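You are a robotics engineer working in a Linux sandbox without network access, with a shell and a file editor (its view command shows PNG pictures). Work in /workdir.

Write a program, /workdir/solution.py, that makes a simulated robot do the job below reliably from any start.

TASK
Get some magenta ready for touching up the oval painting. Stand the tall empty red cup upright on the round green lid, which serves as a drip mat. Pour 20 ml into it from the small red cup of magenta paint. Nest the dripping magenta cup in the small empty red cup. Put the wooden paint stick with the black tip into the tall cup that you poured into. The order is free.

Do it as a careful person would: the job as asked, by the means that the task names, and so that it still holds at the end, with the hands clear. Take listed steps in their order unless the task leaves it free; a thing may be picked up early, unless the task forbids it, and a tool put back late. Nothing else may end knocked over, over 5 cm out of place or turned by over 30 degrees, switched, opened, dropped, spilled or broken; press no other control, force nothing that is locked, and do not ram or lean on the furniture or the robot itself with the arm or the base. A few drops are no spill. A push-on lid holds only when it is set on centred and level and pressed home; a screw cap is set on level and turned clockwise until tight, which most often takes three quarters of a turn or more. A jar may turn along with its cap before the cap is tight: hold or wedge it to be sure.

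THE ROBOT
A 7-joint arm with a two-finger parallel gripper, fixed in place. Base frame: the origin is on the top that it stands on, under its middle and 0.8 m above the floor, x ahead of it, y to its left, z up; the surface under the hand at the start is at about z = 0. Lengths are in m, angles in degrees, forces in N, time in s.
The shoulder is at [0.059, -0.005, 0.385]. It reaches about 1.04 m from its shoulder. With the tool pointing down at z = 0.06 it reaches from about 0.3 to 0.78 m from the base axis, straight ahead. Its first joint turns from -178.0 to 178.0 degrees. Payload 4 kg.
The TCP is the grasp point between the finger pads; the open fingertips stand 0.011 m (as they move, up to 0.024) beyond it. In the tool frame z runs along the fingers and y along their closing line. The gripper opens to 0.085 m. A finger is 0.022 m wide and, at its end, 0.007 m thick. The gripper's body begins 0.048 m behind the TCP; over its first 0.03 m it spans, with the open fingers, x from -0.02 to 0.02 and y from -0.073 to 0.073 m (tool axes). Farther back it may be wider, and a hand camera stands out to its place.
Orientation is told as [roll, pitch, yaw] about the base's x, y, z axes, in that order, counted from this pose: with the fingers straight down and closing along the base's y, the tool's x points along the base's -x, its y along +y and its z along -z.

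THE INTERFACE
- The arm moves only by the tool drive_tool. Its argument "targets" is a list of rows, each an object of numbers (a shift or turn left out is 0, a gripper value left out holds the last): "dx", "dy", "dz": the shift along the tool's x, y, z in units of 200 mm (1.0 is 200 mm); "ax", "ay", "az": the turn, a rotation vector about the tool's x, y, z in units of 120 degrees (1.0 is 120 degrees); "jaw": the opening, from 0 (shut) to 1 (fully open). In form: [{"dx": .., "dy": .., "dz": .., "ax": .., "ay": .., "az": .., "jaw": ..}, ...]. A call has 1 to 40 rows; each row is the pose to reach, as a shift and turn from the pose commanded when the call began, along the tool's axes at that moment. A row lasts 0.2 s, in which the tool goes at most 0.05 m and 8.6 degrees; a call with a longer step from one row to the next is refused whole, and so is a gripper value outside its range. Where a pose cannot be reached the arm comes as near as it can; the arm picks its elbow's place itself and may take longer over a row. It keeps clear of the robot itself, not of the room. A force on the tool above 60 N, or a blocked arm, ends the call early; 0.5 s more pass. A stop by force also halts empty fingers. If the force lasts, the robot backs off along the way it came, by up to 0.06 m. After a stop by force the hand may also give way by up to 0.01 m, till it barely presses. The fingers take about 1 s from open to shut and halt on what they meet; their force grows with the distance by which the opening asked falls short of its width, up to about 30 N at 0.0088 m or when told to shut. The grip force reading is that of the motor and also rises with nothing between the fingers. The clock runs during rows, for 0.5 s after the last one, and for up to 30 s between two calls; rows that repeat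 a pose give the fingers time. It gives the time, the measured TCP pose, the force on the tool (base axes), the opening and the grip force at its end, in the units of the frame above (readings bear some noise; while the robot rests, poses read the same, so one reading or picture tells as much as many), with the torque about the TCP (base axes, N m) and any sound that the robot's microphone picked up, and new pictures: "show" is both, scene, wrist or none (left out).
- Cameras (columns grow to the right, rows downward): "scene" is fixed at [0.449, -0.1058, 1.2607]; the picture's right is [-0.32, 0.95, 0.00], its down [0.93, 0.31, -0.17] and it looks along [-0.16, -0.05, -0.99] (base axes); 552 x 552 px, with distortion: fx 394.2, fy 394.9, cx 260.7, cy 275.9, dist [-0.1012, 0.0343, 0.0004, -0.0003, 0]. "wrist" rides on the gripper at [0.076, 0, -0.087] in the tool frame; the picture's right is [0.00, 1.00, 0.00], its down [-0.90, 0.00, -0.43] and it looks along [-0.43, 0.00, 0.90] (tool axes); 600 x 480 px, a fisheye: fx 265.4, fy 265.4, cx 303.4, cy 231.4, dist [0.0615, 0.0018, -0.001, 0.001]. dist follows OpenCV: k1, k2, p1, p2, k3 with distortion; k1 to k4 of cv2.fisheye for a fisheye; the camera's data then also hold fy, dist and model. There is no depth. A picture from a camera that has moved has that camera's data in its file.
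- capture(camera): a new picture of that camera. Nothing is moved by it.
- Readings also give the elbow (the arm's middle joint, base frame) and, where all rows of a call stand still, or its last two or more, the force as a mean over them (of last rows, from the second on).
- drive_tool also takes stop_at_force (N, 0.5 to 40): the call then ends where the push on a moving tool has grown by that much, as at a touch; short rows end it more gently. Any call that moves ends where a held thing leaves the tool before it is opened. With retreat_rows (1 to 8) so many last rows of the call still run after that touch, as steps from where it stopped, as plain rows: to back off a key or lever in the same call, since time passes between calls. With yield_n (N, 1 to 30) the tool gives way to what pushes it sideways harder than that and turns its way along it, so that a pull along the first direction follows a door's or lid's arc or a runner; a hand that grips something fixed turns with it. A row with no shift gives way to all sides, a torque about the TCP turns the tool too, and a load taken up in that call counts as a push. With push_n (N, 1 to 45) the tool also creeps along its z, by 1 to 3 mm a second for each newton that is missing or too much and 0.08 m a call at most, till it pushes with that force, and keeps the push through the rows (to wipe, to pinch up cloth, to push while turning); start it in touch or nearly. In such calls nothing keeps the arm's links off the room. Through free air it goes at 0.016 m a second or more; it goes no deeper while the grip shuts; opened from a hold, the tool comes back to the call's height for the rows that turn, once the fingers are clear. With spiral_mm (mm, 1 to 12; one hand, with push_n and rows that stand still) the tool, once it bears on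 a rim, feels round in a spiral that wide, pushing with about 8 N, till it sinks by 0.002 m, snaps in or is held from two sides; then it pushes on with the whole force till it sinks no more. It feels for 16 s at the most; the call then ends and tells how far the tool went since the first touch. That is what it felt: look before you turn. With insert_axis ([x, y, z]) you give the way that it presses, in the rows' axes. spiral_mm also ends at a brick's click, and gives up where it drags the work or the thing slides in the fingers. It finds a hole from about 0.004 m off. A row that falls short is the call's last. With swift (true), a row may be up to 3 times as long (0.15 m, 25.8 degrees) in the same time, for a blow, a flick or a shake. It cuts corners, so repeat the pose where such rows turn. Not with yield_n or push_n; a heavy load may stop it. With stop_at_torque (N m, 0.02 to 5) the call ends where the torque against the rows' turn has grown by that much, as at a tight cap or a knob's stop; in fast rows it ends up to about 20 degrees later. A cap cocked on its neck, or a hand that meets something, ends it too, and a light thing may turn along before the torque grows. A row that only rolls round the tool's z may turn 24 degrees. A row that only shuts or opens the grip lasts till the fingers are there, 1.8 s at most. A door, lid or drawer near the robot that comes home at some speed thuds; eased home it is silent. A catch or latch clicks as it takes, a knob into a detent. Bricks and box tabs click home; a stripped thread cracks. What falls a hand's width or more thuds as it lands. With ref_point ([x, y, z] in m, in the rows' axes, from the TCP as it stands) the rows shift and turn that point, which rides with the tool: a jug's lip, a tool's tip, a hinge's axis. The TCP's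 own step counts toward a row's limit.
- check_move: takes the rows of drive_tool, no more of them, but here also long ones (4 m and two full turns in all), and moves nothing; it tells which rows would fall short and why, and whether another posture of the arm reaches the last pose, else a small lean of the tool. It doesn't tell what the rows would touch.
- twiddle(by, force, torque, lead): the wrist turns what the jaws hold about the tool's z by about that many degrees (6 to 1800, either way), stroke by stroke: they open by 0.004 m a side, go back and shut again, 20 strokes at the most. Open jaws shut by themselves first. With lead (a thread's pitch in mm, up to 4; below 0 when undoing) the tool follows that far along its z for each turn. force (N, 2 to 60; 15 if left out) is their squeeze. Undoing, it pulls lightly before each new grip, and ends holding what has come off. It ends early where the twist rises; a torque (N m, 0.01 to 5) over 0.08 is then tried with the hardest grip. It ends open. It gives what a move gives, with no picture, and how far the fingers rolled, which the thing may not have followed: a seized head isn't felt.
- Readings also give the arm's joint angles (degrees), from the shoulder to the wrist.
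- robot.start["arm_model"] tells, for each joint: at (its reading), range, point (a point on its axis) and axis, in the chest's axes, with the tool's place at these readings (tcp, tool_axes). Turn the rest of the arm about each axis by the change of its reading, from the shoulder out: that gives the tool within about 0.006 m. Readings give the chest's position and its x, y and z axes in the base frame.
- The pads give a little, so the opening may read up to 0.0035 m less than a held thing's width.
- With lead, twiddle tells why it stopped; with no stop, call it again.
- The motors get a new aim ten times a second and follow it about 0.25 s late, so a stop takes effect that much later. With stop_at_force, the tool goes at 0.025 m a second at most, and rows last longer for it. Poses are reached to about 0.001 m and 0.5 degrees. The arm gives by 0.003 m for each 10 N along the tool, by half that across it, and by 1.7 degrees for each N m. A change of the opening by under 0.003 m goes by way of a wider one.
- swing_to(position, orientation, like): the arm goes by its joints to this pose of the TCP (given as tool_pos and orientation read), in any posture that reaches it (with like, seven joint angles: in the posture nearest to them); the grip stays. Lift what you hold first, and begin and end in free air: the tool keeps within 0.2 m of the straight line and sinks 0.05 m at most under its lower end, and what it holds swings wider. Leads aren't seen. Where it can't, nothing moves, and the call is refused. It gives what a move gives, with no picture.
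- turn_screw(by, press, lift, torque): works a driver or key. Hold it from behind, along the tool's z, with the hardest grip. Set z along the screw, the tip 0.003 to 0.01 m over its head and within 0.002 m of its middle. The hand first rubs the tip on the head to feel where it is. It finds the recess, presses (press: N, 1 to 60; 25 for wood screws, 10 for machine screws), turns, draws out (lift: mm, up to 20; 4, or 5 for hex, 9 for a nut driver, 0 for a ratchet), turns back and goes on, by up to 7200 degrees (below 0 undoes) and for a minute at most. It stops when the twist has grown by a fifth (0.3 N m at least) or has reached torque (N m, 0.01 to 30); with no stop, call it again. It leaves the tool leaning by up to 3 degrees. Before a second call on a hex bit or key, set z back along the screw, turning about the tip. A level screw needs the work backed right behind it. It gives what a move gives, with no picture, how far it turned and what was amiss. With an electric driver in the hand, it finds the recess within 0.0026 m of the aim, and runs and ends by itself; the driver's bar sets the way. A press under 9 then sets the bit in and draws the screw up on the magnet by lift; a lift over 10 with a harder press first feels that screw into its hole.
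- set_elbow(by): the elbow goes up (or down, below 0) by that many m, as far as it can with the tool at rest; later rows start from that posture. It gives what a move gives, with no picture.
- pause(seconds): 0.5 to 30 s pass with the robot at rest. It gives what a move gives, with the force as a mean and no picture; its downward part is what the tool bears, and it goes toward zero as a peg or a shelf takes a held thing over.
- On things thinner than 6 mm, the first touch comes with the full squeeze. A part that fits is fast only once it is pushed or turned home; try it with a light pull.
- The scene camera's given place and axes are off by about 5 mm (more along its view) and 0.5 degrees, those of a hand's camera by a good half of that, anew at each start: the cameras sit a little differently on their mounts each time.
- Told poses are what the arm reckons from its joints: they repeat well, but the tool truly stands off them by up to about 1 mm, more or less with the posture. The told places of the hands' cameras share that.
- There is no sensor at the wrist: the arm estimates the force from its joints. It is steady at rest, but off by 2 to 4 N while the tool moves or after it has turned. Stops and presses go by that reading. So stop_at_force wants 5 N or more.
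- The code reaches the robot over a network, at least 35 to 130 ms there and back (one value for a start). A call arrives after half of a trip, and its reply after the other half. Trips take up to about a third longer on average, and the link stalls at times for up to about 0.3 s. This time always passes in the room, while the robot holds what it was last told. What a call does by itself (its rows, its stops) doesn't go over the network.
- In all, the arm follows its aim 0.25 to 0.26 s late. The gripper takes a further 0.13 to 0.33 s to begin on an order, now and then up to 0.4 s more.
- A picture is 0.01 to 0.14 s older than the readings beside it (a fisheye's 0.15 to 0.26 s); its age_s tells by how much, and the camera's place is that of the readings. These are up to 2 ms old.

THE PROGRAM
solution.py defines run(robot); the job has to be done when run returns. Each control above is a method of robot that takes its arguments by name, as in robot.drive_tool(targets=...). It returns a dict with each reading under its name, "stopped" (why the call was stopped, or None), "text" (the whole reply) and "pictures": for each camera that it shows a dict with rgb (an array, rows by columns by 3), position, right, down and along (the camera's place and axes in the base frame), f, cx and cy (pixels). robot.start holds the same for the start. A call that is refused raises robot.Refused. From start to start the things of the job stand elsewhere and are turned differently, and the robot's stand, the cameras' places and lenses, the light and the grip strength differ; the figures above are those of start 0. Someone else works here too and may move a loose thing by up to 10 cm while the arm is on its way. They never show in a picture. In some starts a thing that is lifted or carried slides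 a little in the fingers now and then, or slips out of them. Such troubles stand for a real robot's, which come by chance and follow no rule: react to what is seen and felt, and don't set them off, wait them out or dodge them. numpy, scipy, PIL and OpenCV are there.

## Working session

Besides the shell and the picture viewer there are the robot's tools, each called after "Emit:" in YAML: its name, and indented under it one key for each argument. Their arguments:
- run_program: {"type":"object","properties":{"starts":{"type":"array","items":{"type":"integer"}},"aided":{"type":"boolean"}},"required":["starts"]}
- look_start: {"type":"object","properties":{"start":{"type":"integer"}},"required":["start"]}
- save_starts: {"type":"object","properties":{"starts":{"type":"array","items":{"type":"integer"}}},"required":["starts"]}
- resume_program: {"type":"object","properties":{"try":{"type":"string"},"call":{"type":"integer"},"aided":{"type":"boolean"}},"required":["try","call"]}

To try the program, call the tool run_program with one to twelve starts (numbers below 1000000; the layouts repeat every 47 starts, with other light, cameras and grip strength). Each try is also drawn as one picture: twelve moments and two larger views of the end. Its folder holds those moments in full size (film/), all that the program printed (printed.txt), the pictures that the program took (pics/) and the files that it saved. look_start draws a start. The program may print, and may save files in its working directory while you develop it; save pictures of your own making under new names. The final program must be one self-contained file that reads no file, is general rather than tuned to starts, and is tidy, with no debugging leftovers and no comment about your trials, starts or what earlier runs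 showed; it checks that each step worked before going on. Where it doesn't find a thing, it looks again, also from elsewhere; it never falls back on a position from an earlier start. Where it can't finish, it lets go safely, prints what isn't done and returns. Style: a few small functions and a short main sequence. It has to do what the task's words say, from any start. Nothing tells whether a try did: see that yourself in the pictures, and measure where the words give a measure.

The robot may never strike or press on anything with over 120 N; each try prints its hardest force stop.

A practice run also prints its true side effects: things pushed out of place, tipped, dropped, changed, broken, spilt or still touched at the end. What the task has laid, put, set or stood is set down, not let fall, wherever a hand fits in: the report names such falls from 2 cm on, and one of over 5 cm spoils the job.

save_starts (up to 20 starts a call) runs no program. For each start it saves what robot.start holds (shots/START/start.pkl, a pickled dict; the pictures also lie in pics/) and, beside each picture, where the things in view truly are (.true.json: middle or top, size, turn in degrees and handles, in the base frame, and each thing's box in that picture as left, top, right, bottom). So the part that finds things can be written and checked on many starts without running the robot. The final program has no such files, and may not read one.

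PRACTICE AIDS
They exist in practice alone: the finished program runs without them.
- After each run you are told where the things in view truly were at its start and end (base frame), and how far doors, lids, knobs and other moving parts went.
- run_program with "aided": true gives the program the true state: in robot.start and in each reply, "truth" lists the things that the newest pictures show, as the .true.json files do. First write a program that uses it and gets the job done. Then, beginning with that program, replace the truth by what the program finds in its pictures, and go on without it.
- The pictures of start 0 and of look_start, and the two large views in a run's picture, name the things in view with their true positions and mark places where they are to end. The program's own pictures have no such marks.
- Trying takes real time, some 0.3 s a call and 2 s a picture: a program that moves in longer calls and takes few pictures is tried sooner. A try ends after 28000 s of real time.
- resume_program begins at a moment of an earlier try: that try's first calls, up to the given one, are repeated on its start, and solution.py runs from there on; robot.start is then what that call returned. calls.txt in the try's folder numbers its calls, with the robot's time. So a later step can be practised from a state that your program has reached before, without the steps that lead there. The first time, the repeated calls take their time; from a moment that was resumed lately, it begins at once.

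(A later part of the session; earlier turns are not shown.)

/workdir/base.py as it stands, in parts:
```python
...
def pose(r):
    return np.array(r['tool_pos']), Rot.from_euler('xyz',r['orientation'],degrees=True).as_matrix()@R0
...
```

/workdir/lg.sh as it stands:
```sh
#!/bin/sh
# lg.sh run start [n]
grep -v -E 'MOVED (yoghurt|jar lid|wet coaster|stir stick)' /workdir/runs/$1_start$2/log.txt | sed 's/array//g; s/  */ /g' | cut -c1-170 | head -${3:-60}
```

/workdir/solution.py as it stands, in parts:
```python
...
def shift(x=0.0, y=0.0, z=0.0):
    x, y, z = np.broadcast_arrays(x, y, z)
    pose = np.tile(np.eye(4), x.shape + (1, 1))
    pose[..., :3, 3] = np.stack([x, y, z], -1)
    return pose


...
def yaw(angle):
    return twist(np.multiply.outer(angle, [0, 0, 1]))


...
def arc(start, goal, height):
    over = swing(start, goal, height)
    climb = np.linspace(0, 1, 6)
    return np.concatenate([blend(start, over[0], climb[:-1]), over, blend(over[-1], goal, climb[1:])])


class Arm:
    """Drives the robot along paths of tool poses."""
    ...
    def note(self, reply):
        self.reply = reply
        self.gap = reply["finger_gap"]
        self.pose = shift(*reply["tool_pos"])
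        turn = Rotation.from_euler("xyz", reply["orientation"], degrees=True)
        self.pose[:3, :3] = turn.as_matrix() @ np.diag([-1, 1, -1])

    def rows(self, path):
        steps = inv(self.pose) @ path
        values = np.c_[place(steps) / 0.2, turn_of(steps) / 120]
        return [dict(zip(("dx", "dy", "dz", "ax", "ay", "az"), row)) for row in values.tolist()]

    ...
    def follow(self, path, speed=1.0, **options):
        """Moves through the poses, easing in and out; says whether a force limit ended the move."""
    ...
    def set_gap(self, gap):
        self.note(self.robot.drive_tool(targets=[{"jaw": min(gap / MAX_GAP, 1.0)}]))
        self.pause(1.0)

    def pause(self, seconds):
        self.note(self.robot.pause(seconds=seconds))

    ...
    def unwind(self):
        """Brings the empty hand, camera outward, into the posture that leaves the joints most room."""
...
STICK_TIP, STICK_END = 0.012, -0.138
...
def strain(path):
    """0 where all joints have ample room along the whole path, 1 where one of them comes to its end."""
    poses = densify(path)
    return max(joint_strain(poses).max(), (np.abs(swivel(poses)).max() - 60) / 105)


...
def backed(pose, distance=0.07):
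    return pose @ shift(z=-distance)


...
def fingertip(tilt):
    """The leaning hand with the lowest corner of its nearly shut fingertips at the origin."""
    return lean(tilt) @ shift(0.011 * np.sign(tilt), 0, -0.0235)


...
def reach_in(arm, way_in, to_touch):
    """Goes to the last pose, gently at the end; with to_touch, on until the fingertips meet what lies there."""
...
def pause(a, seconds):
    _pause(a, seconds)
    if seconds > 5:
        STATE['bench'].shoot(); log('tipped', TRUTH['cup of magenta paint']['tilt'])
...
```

```bash
cd /workdir; ls runs | tail -20; ./lg.sh 041 38 200
```

```text
038_start26
039_start73
040_start10
040_start26
040_start3
040_start35
040_start38
040_start8
041_start10
041_start26
041_start38
041_start60
041_start61
041_start63
041_start68
041_start79
041_start8
041_start83
041_start84
041_start88
 8.1 unwind
 43.9 search painting pic 9 0.65 (([-1.5, 4.3]), 0)
 43.9 search tall cup pic 9 0.40 (([-3.4, 2.5, -0.5]), 0)
 43.9 search magenta cup pic 9 0.70 (([-3.1, 0.1, 0. ]), 0)
 43.9 search small empty cup pic 9 0.27 (([ 7.9, 25.5, 0. ]), 0)
 43.9 search green lid pic 9 0.79 (([0.9, 1.5, 0. ]), 0)
 43.9 search paint stick pic 9 0.64 (([-0.1, 0.8, -1. ]), 0)
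 43.9 mount [ 1.356 -0.031 0.164] [ 0.461 0.073 -0.079] real 131s
 73.0 search green lid pic 11 0.83 (([-1.6, 2.3, 0. ]), 0)
 77.9 unwind
 88.8 search tall cup pic 14 0.96 (([-1.2, 1. , -0.5]), 0)
 98.0 approach #0/4 cost 0.82 swivel -16 tilt 57 q [ 0 82 34 55 6 -5 -47] 
 98.0 confirm tall cup pic 15 True 0.59 (([-3. , 0.3, -0.5]), 0)
 105.6 took tall cup 0.0643 0.0 real 45s
 108.4 hold tall cup pic 16 gap 0.0643 score 0.99 -> 0.99 [0. 0. 0.] [0. 0. 0.] err (([-4.2, 2. , 12.3]), 0) 
 124.0 approach #0/55 cost 0.16 swivel 117 tilt 57 q [-145 85 -81 104 31 52 77] 
 124.0 hold tall cup pic 17 gap 0.0643 score 0.99 -> 0.99 [0. 0. 0.] [0. 0. 0.] err (([-4.6, -1. , 12.7]), 1) 
 124.0 confirm green lid pic 17 True 0.91 (([-1.3, -3.5, 0. ]), 0)
 136.7 released
 145.2 search tall cup pic 19 0.93 (([-2.7, 1.3, -0.5]), 0)
 145.2 confirm green lid pic 19 True 0.85 (([-1.3, 0.7, 0. ]), 0)
 152.4 search small empty cup pic 21 0.98 (([-1.3, 0.8, 0. ]), 0)
 157.8 unwind
 165.9 approach #0/63 cost 0.90 swivel -40 tilt -20 q [-32 49 1 96 -16 52 -26] 
 165.9 confirm small empty cup pic 22 True 0.94 (([-1.7, 0.5, 0. ]), 0)
 173.6 took small empty cup 0.0445 9.5 real 37s
 181.4 released
 188.2 search magenta cup pic 24 0.77 (([-2.1, 1.2, 0. ]), 0)
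 198.1 approach #0/165 cost 0.29 swivel 16 tilt 0 q [-16 47 -1 95 2 39 14] 
 198.1 confirm magenta cup pic 25 True 0.77 (([-1.1, 0.3, 0. ]), 0)
 206.3 took magenta cup 0.0435 11.5 real 43s
 208.9 hold magenta cup pic 26 gap 0.0435 score 0.43 -> 0.41 [ 2.7 -1. 3.1] [ 0. 1.5 -0. ] err (([-0.8, 0.8, -0.3]), 0) 
 215.4 approach #0/62 cost 0.01 swivel 35 tilt -66 q [-66 20 -10 119 6 42 72] 
 215.4 hold magenta cup pic 27 gap 0.0435 score 0.38 -> 0.42 [ -4.7 0. -12.3] [-0. -0.3 0. ] err (([-0.8, 0.6, 0.4]), 0) 
 215.4 confirm tall cup pic 27 True 0.98 (([-0.5, 0.2, -0.5]), 0)
 235.1 tipped 60
 247.1 hold magenta cup pic 29 gap 0.0435 score 0.36 -> 0.34 [-1.1 0.8 -4.5] [-0. 0.3 -0. ] err (([-0.1, 0.7, 0.1]), 1) 
 247.1 confirm tall cup pic 29 True 0.92 (([-0.6, 0.1, -0.5]), 0)
 247.1 volume pic 29 17.625949858281377
 255.7 approach #0/72 cost 0.28 swivel -57 tilt 0 q [-14 30 15 124 -16 28 -39] 
 255.7 hold magenta cup pic 30 gap 0.0435 score 0.51 -> 0.56 [ 2.5 -1.3 3.2] [-0. 1.1 0. ] err (([-0.2, 1.6, -0.3]), 0) 
 255.7 confirm small empty cup pic 30 True 0.98 (([-1.5, 1. , 0. ]), 0)
 263.2 stop: stopped in row 17: the force on the tool changed by as much as was ask [0.4456, -0.1619, 0.0772]
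 268.7 released
 268.7 confirm magenta cup pic 31 True 0.60 (([-2.7, 4.2, -3. ]), 0)
 274.6 search paint stick pic 33 0.82 (([ 0.6, 1.2, -1. ]), 0)
 282.6 approach #0/6 cost 1.09 swivel -10 tilt -30 q [-51 78 25 37 -26 99 0] spin
 282.6 confirm paint stick pic 34 True 0.47 (([ 0.6, -0.8, -1. ]), 0)
 289.8 stop: stopped in row 10: the force on the tool changed by as much as was ask [0.3616, -0.4181, 0.0262]
 293.2 took paint stick 0.0184 15.6 real 54s
 295.8 hold paint stick pic 35 gap 0.0184 score 0.05 -> 0.07 [-20.2 0.5 -0. ] [-0. 0.7 0.3] err (([ 1. , -0.8, -0.8]), 0) 
 304.9 approach #0/72 cost 0.10 swivel 103 tilt 36 q [-94 13 -1 127 -28 54 133] spin
 304.9 hold paint stick pic 36 gap 0.0184 score 0.47 -> 0.34 [-1.7 -0.4 0. ] [-0. -3.1 1.8] err (([1.8, 1.4, 0.7]), 55) 
 304.9 confirm tall cup pic 36 True 0.98 (([-1.2, 1.6, -0.5]), 0)
 308.6 TEXT heard: thud
 308.6 stop: stopped in row 1: the held thing left the tool; the commanded pose is [0.2474, -0.2199, 0.2626]
 313.6 released
 326.8 unwind
 332.0 search paint stick pic 38 0.10 (([ 16. , -51.9, -1. ]), 0)
 368.1 search paint stick pic 48 0.66 (([-0.1, 4.9, -1. ]), 0)
 383.5 search paint stick pic 50 0.75 (([-0.6, 2.6, -1. ]), 0)
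 388.6 unwind
 396.6 approach #0/2 cost 12.24 swivel -34 tilt -30 q [-73 48 -6 132 -22 28 -9] 
 396.6 confirm paint stick pic 51 True 0.91 (([ 0. , 2.9, -1. ]), 0)
 403.8 stop: stopped in row 10: the force on the tool changed by as much as was ask [0.2045, -0.1018, 0.0263]
 407.4 took paint stick 0.0184 15.7 real 37s
 410.0 hold paint stick pic 52 gap 0.0184 score 0.16 -> 0.23 [19.8 -0.7 0. ] [ 0. -6.5 0.1] err (([-0.2, 2.9, -0.6]), 1) 
 415.3 stop: stopped in row 18: the held thing left the tool; the commanded pose is [0.2793, -0.1904, 0.1948]
 415.3 approach TROUBLE stopped in row 18: the held thing left the tool; the commanded pose is now the measured one
 420.5 released
 430.2 unwind
 437.5 search paint stick pic 54 0.28 (([ -45.1, -104.3, -1. ]), 0)
 473.4 search paint stick pic 64 0.64 (([ 1.6, 3.4, -1. ]), 0)
 487.4 search paint stick pic 66 0.65 (([-1., 1., -1.]), 0)
 491.9 unwind
 500.6 approach #0/5 cost 0.68 swivel -116 tilt 15 q [ -3 47 33 118 -22 28 -95] 
 500.6 confirm paint stick pic 67 True 0.85 (([-0.3, 2.4, -1. ]), 0)
 507.5 stop: stopped in row 9: the force on the tool changed by as much as was aske [0.3344, -0.2253, 0.0257]
 511.0 took paint stick 0.0184 15.3 real 30s
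 513.7 hold paint stick pic 68 gap 0.0184 score 0.83 -> 0.77 [ 2. -0.4 -0. ] [0. 0.7 0.4] err (([ 0.2, 2.1, -1.4]), 0) 
 528.1 approach #0/70 cost 0.02 swivel 33 tilt -51 q [-135 50 -86 120 38 48 42] 
 528.1 hold paint stick pic 69 gap 0.0176 score 0.59 -> 0.56 [12.6 -0.1 0. ] [-0. 5.9 0.2] err (([-0.7, -0.2, -0.2]), 10) 
 528.1 confirm tall cup pic 69 True 0.93 (([-1. , -0.6, -0.5]), 0)
 534.1 stop: stopped in row 25: the held thing left the tool; the commanded pose is [0.2535, -0.2305, 0.2575]
 539.1 released
 546.5 unwind
 551.0 unwind
 551.0 real 1882s
```

```bash
cd /workdir; ./lg.sh 041 26 200; echo ------; ./lg.sh 041 83 200 | tail -50
```

```text
 7.7 unwind
 43.4 search painting pic 9 0.73 (([-0.6, -0.1]), 0)
 43.4 search tall cup pic 9 0.92 (([-0.7, 0.4, -0.5]), 0)
 43.4 search magenta cup pic 9 0.74 (([-0.8, -0.7, 0. ]), 0)
 43.4 search small empty cup pic 9 0.88 (([-0.1, 0.3, 0. ]), 0)
 43.4 search green lid pic 9 0.54 (([ 1.2, -0.1, 0. ]), 0)
 43.4 search paint stick pic 9 0.48 (([-0.8, -1. , -1. ]), 0)
 43.4 mount [ 6.425 5.101 -1.446] [ 0.122 -0.275 0.037] real 140s
 43.4 check: would fall short: row 16, 17, 18, 19 (row 16: the arm would meet the robot's body; short by 0.006 m and 1.0 degrees; no clear posture reaches the last pose f
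 70.8 check: would fall short: row 2 (row 2: the arm would meet the robot's body; short by 0.006 m and 0.0 degrees; no clear posture reaches the last pose from here; it d
 73.5 search green lid pic 11 0.90 (([ 1.3, -0. , 0. ]), 0)
 77.7 unwind
 90.0 search tall cup pic 14 0.98 (([-0.9, 0.1, -0.5]), 0)
 93.5 unwind
 102.2 approach #0/21 cost 1.37 swivel -79 tilt 42 q [ 2 66 46 98 3 24 -92] 
 102.2 confirm tall cup pic 15 True 0.90 (([-1.2, 2.3, -0.5]), 0)
 109.6 took tall cup 0.0652 0.0 real 45s
 112.2 hold tall cup pic 16 gap 0.0652 score 0.99 -> 0.99 [ 0. -0. -0.] [-0. 0. 0.] err (([ 1. , 2.3, 17.2]), 1) 
 112.2 check: would fall short: row 18, 19, 20, 21, 22, 23, 24, 25, 26, 27, 28, 29, 30, 31, 32 (row 18: joint 6 at its end (1 is at the shoulder); short by 0.026 m and 18
 112.2 check: would fall short: row 18, 19, 20, 21, 22, 23, 24, 25, 26, 27, 28, 29, 30, 31 (row 18: joint 6 at its end (1 is at the shoulder); short by 0.024 m and 174.0 
 112.2 check: would fall short: row 19, 20, 21, 22, 23, 24, 25, 26, 27, 28, 29, 30, 31, 32 (row 19: joint 6 at its end (1 is at the shoulder); short by 0.023 m and 170.0 
 112.2 check: would fall short: row 18, 19, 20, 21, 22, 23, 24, 25, 26, 27, 28, 29, 30, 31, 32 (row 18: joint 6 at its end (1 is at the shoulder); short by 0.027 m and 18
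 112.2 check: would fall short: row 19, 20, 21, 22, 23, 24, 25, 26, 27, 28, 29 (row 19: joint 6 at its end (1 is at the shoulder); short by 0.018 m and 158.0 degrees; ano
 112.2 check: would fall short: row 19, 20, 21, 22, 23, 24, 25, 26, 27, 28, 29 (row 19: joint 6 at its end (1 is at the shoulder); short by 0.017 m and 154.0 degrees; ano
 112.2 check: would fall short: row 18, 19, 20, 21, 22, 23, 24, 25, 26, 27, 28, 29 (row 18: joint 6 at its end (1 is at the shoulder); short by 0.019 m and 167.0 degrees;
 112.2 check: would fall short: row 18, 19, 20, 21, 22, 23, 24, 25, 26, 27, 28, 29, 30, 31, 32 (row 18: joint 6 at its end (1 is at the shoulder); short by 0.027 m and 18
 112.2 check: would fall short: row 18, 19, 20, 21, 22, 23, 24, 25, 26, 27, 28, 29, 30, 31 (row 18: joint 6 at its end (1 is at the shoulder); short by 0.024 m and 178.0 
 112.2 check: would fall short: row 18, 19, 20, 21, 22, 23, 24, 25, 26, 27, 28, 29 (row 18: joint 6 at its end (1 is at the shoulder); short by 0.018 m and 162.0 degrees;
 112.2 check: would fall short: row 18, 19, 20, 21, 22, 23, 24, 25, 26, 27, 28, 29 (row 18: joint 6 at its end (1 is at the shoulder); short by 0.019 m and 164.0 degrees;
 112.2 approach TROUBLE the hand has no clear way there
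 129.3 released
 140.1 unwind
 140.1 check: would fall short: row 13, 14, 15 (row 13: the arm would meet the robot's body; short by 0.031 m and 5.0 degrees; no clear posture reaches the last pose from
 145.8 check: would fall short: row 2 (row 2: the arm would meet the robot's body; short by 0.006 m and 0.0 degrees; no clear posture reaches the last pose from here; it 
 148.3 search green lid pic 18 0.94 (([1.3, 0.2, 0. ]), 0)
 152.2 unwind
 164.5 search tall cup pic 21 0.98 (([-0.5, 0.4, -0.5]), 0)
 168.2 unwind
 178.6 approach #0/33 cost 1.37 swivel -86 tilt 35 q [ -11 60 33 89 12 37 -101] 
 178.6 confirm tall cup pic 22 True 0.94 (([ 0.3, 2.3, -0.5]), 0)
 186.1 took tall cup 0.0652 0.1 real 40s
 188.7 hold tall cup pic 23 gap 0.0652 score 0.99 -> 0.99 [-0. -0. 0.] [-0. -0. 0.] err (([-0.5, 2.4, 15.4]), 1) 
 188.7 check: would fall short: row 18, 19, 20, 21, 22, 23, 24, 25, 26, 27, 28, 29, 30, 31, 32 (row 18: joint 6 at its end (1 is at the shoulder); short by 0.023 m and 17
 188.7 check: would fall short: row 18, 19, 20, 21, 22, 23, 24, 25, 26, 27, 28, 29, 30, 31, 32, 33 (row 18: joint 6 at its end (1 is at the shoulder); short by 0.025 m an
 188.7 check: would fall short: row 18, 19, 20, 21, 22, 23, 24, 25, 26, 27, 28, 29, 30, 31, 32 (row 18: joint 6 at its end (1 is at the shoulder); short by 0.023 m and 17
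 188.7 check: would fall short: row 18, 19, 20, 21, 22, 23, 24, 25, 26, 27, 28, 29, 30, 31, 32, 33 (row 18: joint 6 at its end (1 is at the shoulder); short by 0.026 m an
 188.7 check: would fall short: row 18, 19, 20, 21, 22, 23, 24, 25, 26, 27, 28, 29, 30 (row 18: joint 6 at its end (1 is at the shoulder); short by 0.018 m and 160.0 degr
 188.7 check: would fall short: row 18, 19, 20, 21, 22, 23, 24, 25, 26, 27, 28, 29, 30 (row 18: joint 6 at its end (1 is at the shoulder); short by 0.017 m and 154.0 degr
 188.7 check: would fall short: row 18, 19, 20, 21, 22, 23, 24, 25, 26, 27, 28, 29, 30 (row 18: joint 6 at its end (1 is at the shoulder); short by 0.019 m and 161.0 degr
 188.7 check: would fall short: row 18, 19, 20, 21, 22, 23, 24, 25, 26, 27, 28, 29 (row 18: joint 6 at its end (1 is at the shoulder); short by 0.018 m and 156.0 degrees;
 188.7 check: would fall short: row 18, 19, 20, 21, 22, 23, 24, 25, 26, 27, 28, 29 (row 18: joint 6 at its end (1 is at the shoulder); short by 0.017 m and 148.0 degrees;
 188.7 check: would fall short: row 18, 19, 20, 21, 22, 23, 24, 25, 26, 27, 28, 29, 30, 31, 32 (row 18: joint 6 at its end (1 is at the shoulder); short by 0.023 m and 17
 188.7 check: would fall short: row 18, 19, 20, 21, 22, 23, 24, 25, 26, 27, 28, 29, 30, 31, 32 (row 18: joint 6 at its end (1 is at the shoulder); short by 0.026 m and 17
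 188.7 approach TROUBLE the hand has no clear way there
 210.6 released
 221.6 unwind
 221.6 check: would fall short: row 13, 14, 15 (row 13: the arm would meet the robot's body; short by 0.034 m and 6.0 degrees; no clear posture reaches the last pose from
 227.3 check: would fall short: row 2 (row 2: the arm would meet the robot's body; short by 0.006 m and 0.0 degrees; no clear posture reaches the last pose from here; it 
 230.0 search green lid pic 25 0.93 (([ 1.1, -0.2, 0. ]), 0)
 233.8 unwind
 246.1 search tall cup pic 28 0.97 (([-0.3, -0.5, -0.5]), 0)
 249.4 unwind
 258.6 approach #0/33 cost 1.38 swivel -86 tilt 35 q [ -11 60 33 90 13 36 -102] 
 258.6 confirm tall cup pic 29 True 0.93 (([ 0.4, 1.2, -0.5]), 0)
 266.0 took tall cup 0.0652 0.0 real 37s
 268.6 hold tall cup pic 30 gap 0.0652 score 0.99 -> 0.99 [-0. 0. 0.] [-0. -0. -0.] err (([ 1. , 0.9, 14.6]), 1) 
 268.6 check: would fall short: row 18, 19, 20, 21, 22, 23, 24, 25, 26, 27, 28, 29, 30, 31, 32 (row 18: joint 6 at its end (1 is at the shoulder); short by 0.023 m and 17
 268.6 check: would fall short: row 18, 19, 20, 21, 22, 23, 24, 25, 26, 27, 28, 29, 30, 31, 32, 33 (row 18: joint 6 at its end (1 is at the shoulder); short by 0.025 m an
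 268.6 check: would fall short: row 18, 19, 20, 21, 22, 23, 24, 25, 26, 27, 28, 29, 30, 31, 32 (row 18: joint 6 at its end (1 is at the shoulder); short by 0.023 m and 17
 268.6 check: would fall short: row 18, 19, 20, 21, 22, 23, 24, 25, 26, 27, 28, 29, 30, 31, 32, 33 (row 18: joint 6 at its end (1 is at the shoulder); short by 0.025 m an
 268.6 check: would fall short: row 18, 19, 20, 21, 22, 23, 24, 25, 26, 27, 28, 29, 30 (row 18: joint 6 at its end (1 is at the shoulder); short by 0.018 m and 161.0 degr
 268.6 check: would fall short: row 18, 19, 20, 21, 22, 23, 24, 25, 26, 27, 28, 29 (row 18: joint 6 at its end (1 is at the shoulder); short by 0.018 m and 155.0 degrees;
 268.6 check: would fall short: row 18, 19, 20, 21, 22, 23, 24, 25, 26, 27, 28, 29, 30 (row 18: joint 6 at its end (1 is at the shoulder); short by 0.019 m and 161.0 degr
 268.6 check: would fall short: row 18, 19, 20, 21, 22, 23, 24, 25, 26, 27, 28, 29 (row 18: joint 6 at its end (1 is at the shoulder); short by 0.017 m and 149.0 degrees;
 268.6 check: would fall short: row 18, 19, 20, 21, 22, 23, 24, 25, 26, 27, 28, 29 (row 18: joint 6 at its end (1 is at the shoulder); short by 0.018 m and 157.0 degrees;
 268.6 check: would fall short: row 19, 20, 21, 22, 23, 24, 25, 26, 27, 28, 29, 30, 31, 32 (row 19: joint 6 at its end (1 is at the shoulder); short by 0.022 m and 166.0 
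 268.6 check: would fall short: row 18, 19, 20, 21, 22, 23, 24, 25, 26, 27, 28, 29, 30, 31, 32 (row 18: joint 6 at its end (1 is at the shoulder); short by 0.025 m and 17
 268.6 approach TROUBLE the hand has no clear way there
 290.5 released
 301.5 unwind
 306.2 unwind
 306.2 real 919s
------
 215.7 hold magenta cup pic 28 gap 0.044 score 0.73 -> 0.80 [ 1.1 -0.3 0.6] [0. 1.3 0. ] err (([-0.2, -0.5, -0.6]), 0) 
 215.7 confirm tall cup pic 28 True 0.98 (([-0.4, -0.5, -0.5]), 0)
 215.7 volume pic 28 18.449226043471732
 222.0 approach #0/72 cost 0.23 swivel 33 tilt 0 q [-35 17 -12 126 5 37 20] 
 222.0 hold magenta cup pic 29 gap 0.044 score 0.55 -> 0.51 [ 3.9 -1.4 5. ] [ 0. 1.9 -0. ] err (([-0.4, -0.2, 0.5]), 0) 
 222.0 confirm small empty cup pic 29 True 0.95 (([ 0.3, -0.9, 0. ]), 0)
 230.4 stop: stopped in row 17: the force on the tool changed by as much as was ask [0.3803, -0.2101, 0.0772]
 235.7 released
 235.7 confirm magenta cup pic 30 True 0.62 (([-3.1, 0.8, -2. ]), 0)
 242.9 search paint stick pic 32 0.86 (([ 0.1, -1.1, -1. ]), 0)
 246.4 unwind
 255.3 approach #0/7 cost 0.19 swivel 107 tilt 30 q [-67 57 -38 120 8 22 105] 
 255.3 confirm paint stick pic 33 True 0.89 (([-0.1, -2.2, -1. ]), 0)
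 262.4 stop: stopped in row 10: the force on the tool changed by as much as was ask [0.404, -0.0633, 0.0258]
 265.4 took paint stick 0.0184 12.1 real 48s
 268.0 hold paint stick pic 34 gap 0.0184 score 0.64 -> 0.71 [ 2.8 -2.7 -0. ] [0. 2.8 1.7] err (([-1.4, -2.2, 0.7]), 2) 
 274.3 stop: stopped in row 22: the held thing left the tool; the commanded pose is [0.4983, -0.0447, 0.1784]
 274.3 approach TROUBLE stopped in row 22: the held thing left the tool; the commanded pose is now the measured one
 279.4 released
 288.1 unwind
 293.7 search paint stick pic 36 0.00 -
 330.5 search paint stick pic 46 0.73 (([ 0.3, -0.9, -1. ]), 0)
 342.6 search paint stick pic 48 0.44 (([-1. , -0.7, -1. ]), 0)
 380.2 search paint stick pic 58 0.68 (([-1. , -0.3, -1. ]), 0)
 392.9 search paint stick pic 60 0.84 (([-0.3, -0.6, -1. ]), 0)
 401.4 approach #0/8 cost 0.19 swivel 33 tilt 30 q [-45 54 -30 138 -6 -31 51] 
 401.4 confirm paint stick pic 61 True 0.93 (([-1.7, -1.2, -1. ]), 0)
 408.5 stop: stopped in row 10: the force on the tool changed by as much as was ask [0.4968, -0.0635, 0.0256]
 412.0 took paint stick 0.0184 13.5 real 41s
 414.6 hold paint stick pic 62 gap 0.0184 score 0.71 -> 0.69 [ 4.1 -1.3 0. ] [-0. 0.4 0.5] err (([-2. , -0.1, -0.8]), 1) 
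 420.3 TEXT heard: thud
 420.3 stop: stopped in row 17: the held thing left the tool; the commanded pose is [0.5402, -0.0442, 0.1794]
 420.3 approach TROUBLE stopped in row 17: the held thing left the tool; the commanded pose is now the measured one
 425.4 released
 434.4 unwind
 439.2 search paint stick pic 64 0.80 (([-1.5, -0.8, -1. ]), 0)
 446.6 approach #0/3 cost 0.27 swivel 2 tilt 30 q [-24 51 -21 136 -20 -38 27] 
 446.6 confirm paint stick pic 65 True 0.94 (([-0.7, -0.9, -1. ]), 0)
 453.8 stop: stopped in row 11: the force on the tool changed by as much as was ask [0.5326, -0.0656, 0.0257]
 457.5 took paint stick 0.0184 13.4 real 28s
 460.1 hold paint stick pic 66 gap 0.0184 score 0.60 -> 0.59 [-3.1 -1.4 0. ] [ 0. -1.6 1.1] err (([-1.3, 0.4, -1.2]), 0) 
 467.9 approach #0/24 cost 0.04 swivel -71 tilt -36 q [ 47 64 83 77 -41 78 -64] 
 467.9 hold paint stick pic 67 gap 0.0176 score 0.84 -> 0.81 [-2.9 -1.7 -0. ] [-0. -0.9 1.8] err (([-0.1, 1. , -0.5]), 5) 
 467.9 confirm tall cup pic 67 True 0.88 (([-0.9, 0.6, -0.5]), 0)
 470.3 TEXT heard: thud
 470.3 stop: stopped in row 7: the held thing left the tool; the commanded pose is [0.6225, -0.0132, 0.2705]
 475.3 released
 484.4 unwind
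 488.9 unwind
 488.9 real 1710s
```

```bash
cd /workdir; cat build.sh; cat > p_h.py <<'EOF'

# ---- probe: how long does the stick stay in the fingers
def run(robot):
    arm = Arm(robot)
    out = open('log.txt', 'w')
    def truth(r):
        t = [t for t in r.get('truth') or [] if t['name'] == 'paint stick']
        return t[0] if t else None
    def spose(t): return shift(*t['centre'][:2]) @ yaw(t['yaw'] + 90) @ shift(-(STICK_TIP + STICK_END) / 2)
    t = truth(robot.start)
    arm.unwind()
    combos = [(l, p, g) for l in (0, 10, 30) for p in (0, 0.002) for g in (0.0147, 0.0162)]
    rng = np.random.default_rng(int(abs(t['centre'][0]) * 1e3))
    first = True
    for k in rng.permutation(12)[:8]:
        tilt, press, gap = combos[k]
        try:
            opts = [spose(t) @ shift(-0.11) @ yaw(turn) @ fingertip(s * tilt) for turn in (0, 180) for s in (1, -1)]
            goal = min(opts, key=lambda p: strain(np.array([backed(p), p])))
            arm.set_gap(0.032)
            if first: arm.follow(arc(arm.pose, backed(goal), 0.3))
            else: arm.follow([backed(goal, 0.05)], 0.8)
            first = False
            reach_in(arm, [backed(goal, 0.045), goal], True)
            z0 = arm.pose[2, 3] - goal[2, 3]
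            if press:
                arm.note(robot.drive_tool(targets=arm.rows(np.array([shift(z=-press) @ arm.pose] * 2))))
            f0 = arm.reply['wrist_force'][2]
            arm.set_gap(gap)
            g0, F0, f1 = arm.gap, arm.reply['gripper_force'], arm.reply['wrist_force'][2]
            low = arm.pose
            t0 = arm.reply['t']; hist = []
            try:
                arm.follow([shift(z=0.012) @ arm.pose], 0.15)
                a = truth(robot.capture(camera='wrist'))
                while arm.reply['t'] - t0 < 28 and arm.gap > gap + 0.0006:
                    arm.pause(3); hist.append((round(arm.gap * 1e3, 1), arm.reply['gripper_force']))
            except Lost: a = None; hist.append('lost')
            b = truth(robot.capture(camera='wrist'))
            print('lean', tilt, 'press', press, 'gap', gap, '| z0 %.1f' % (z0 * 1e3), 'fz', f0, f1, 'g', g0, F0, '| t %.0f' % (arm.reply['t'] - t0),
                  a and (a['centre'][2], a['tilt']), b and (b['centre'][2], b['tilt']), hist[:1], hist[len(hist) // 2:][:1], hist[-1:], file=out, flush=True)
            arm.follow([shift(z=0.004) @ low], 0.2)
            arm.set_gap(0.032)
            arm.follow([backed(arm.pose, 0.05)], 0.5)
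            t = truth(robot.capture(camera='wrist')) or t
        except Trouble as e:
            print('lean', tilt, 'trouble', e, file=out, flush=True)
            try: arm.follow([shift(z=0.06) @ arm.pose], 0.5)
            except Trouble: return
EOF
./build.sh p_h.py; python -c "import ast;ast.parse(open('solution.py').read())"
```

```text
#!/bin/sh
# build.sh [extra files]: solution.py = src/*.py + extras
cd /workdir && cat src/*.py "$@" > solution.py && python3 -c "import solution"
```

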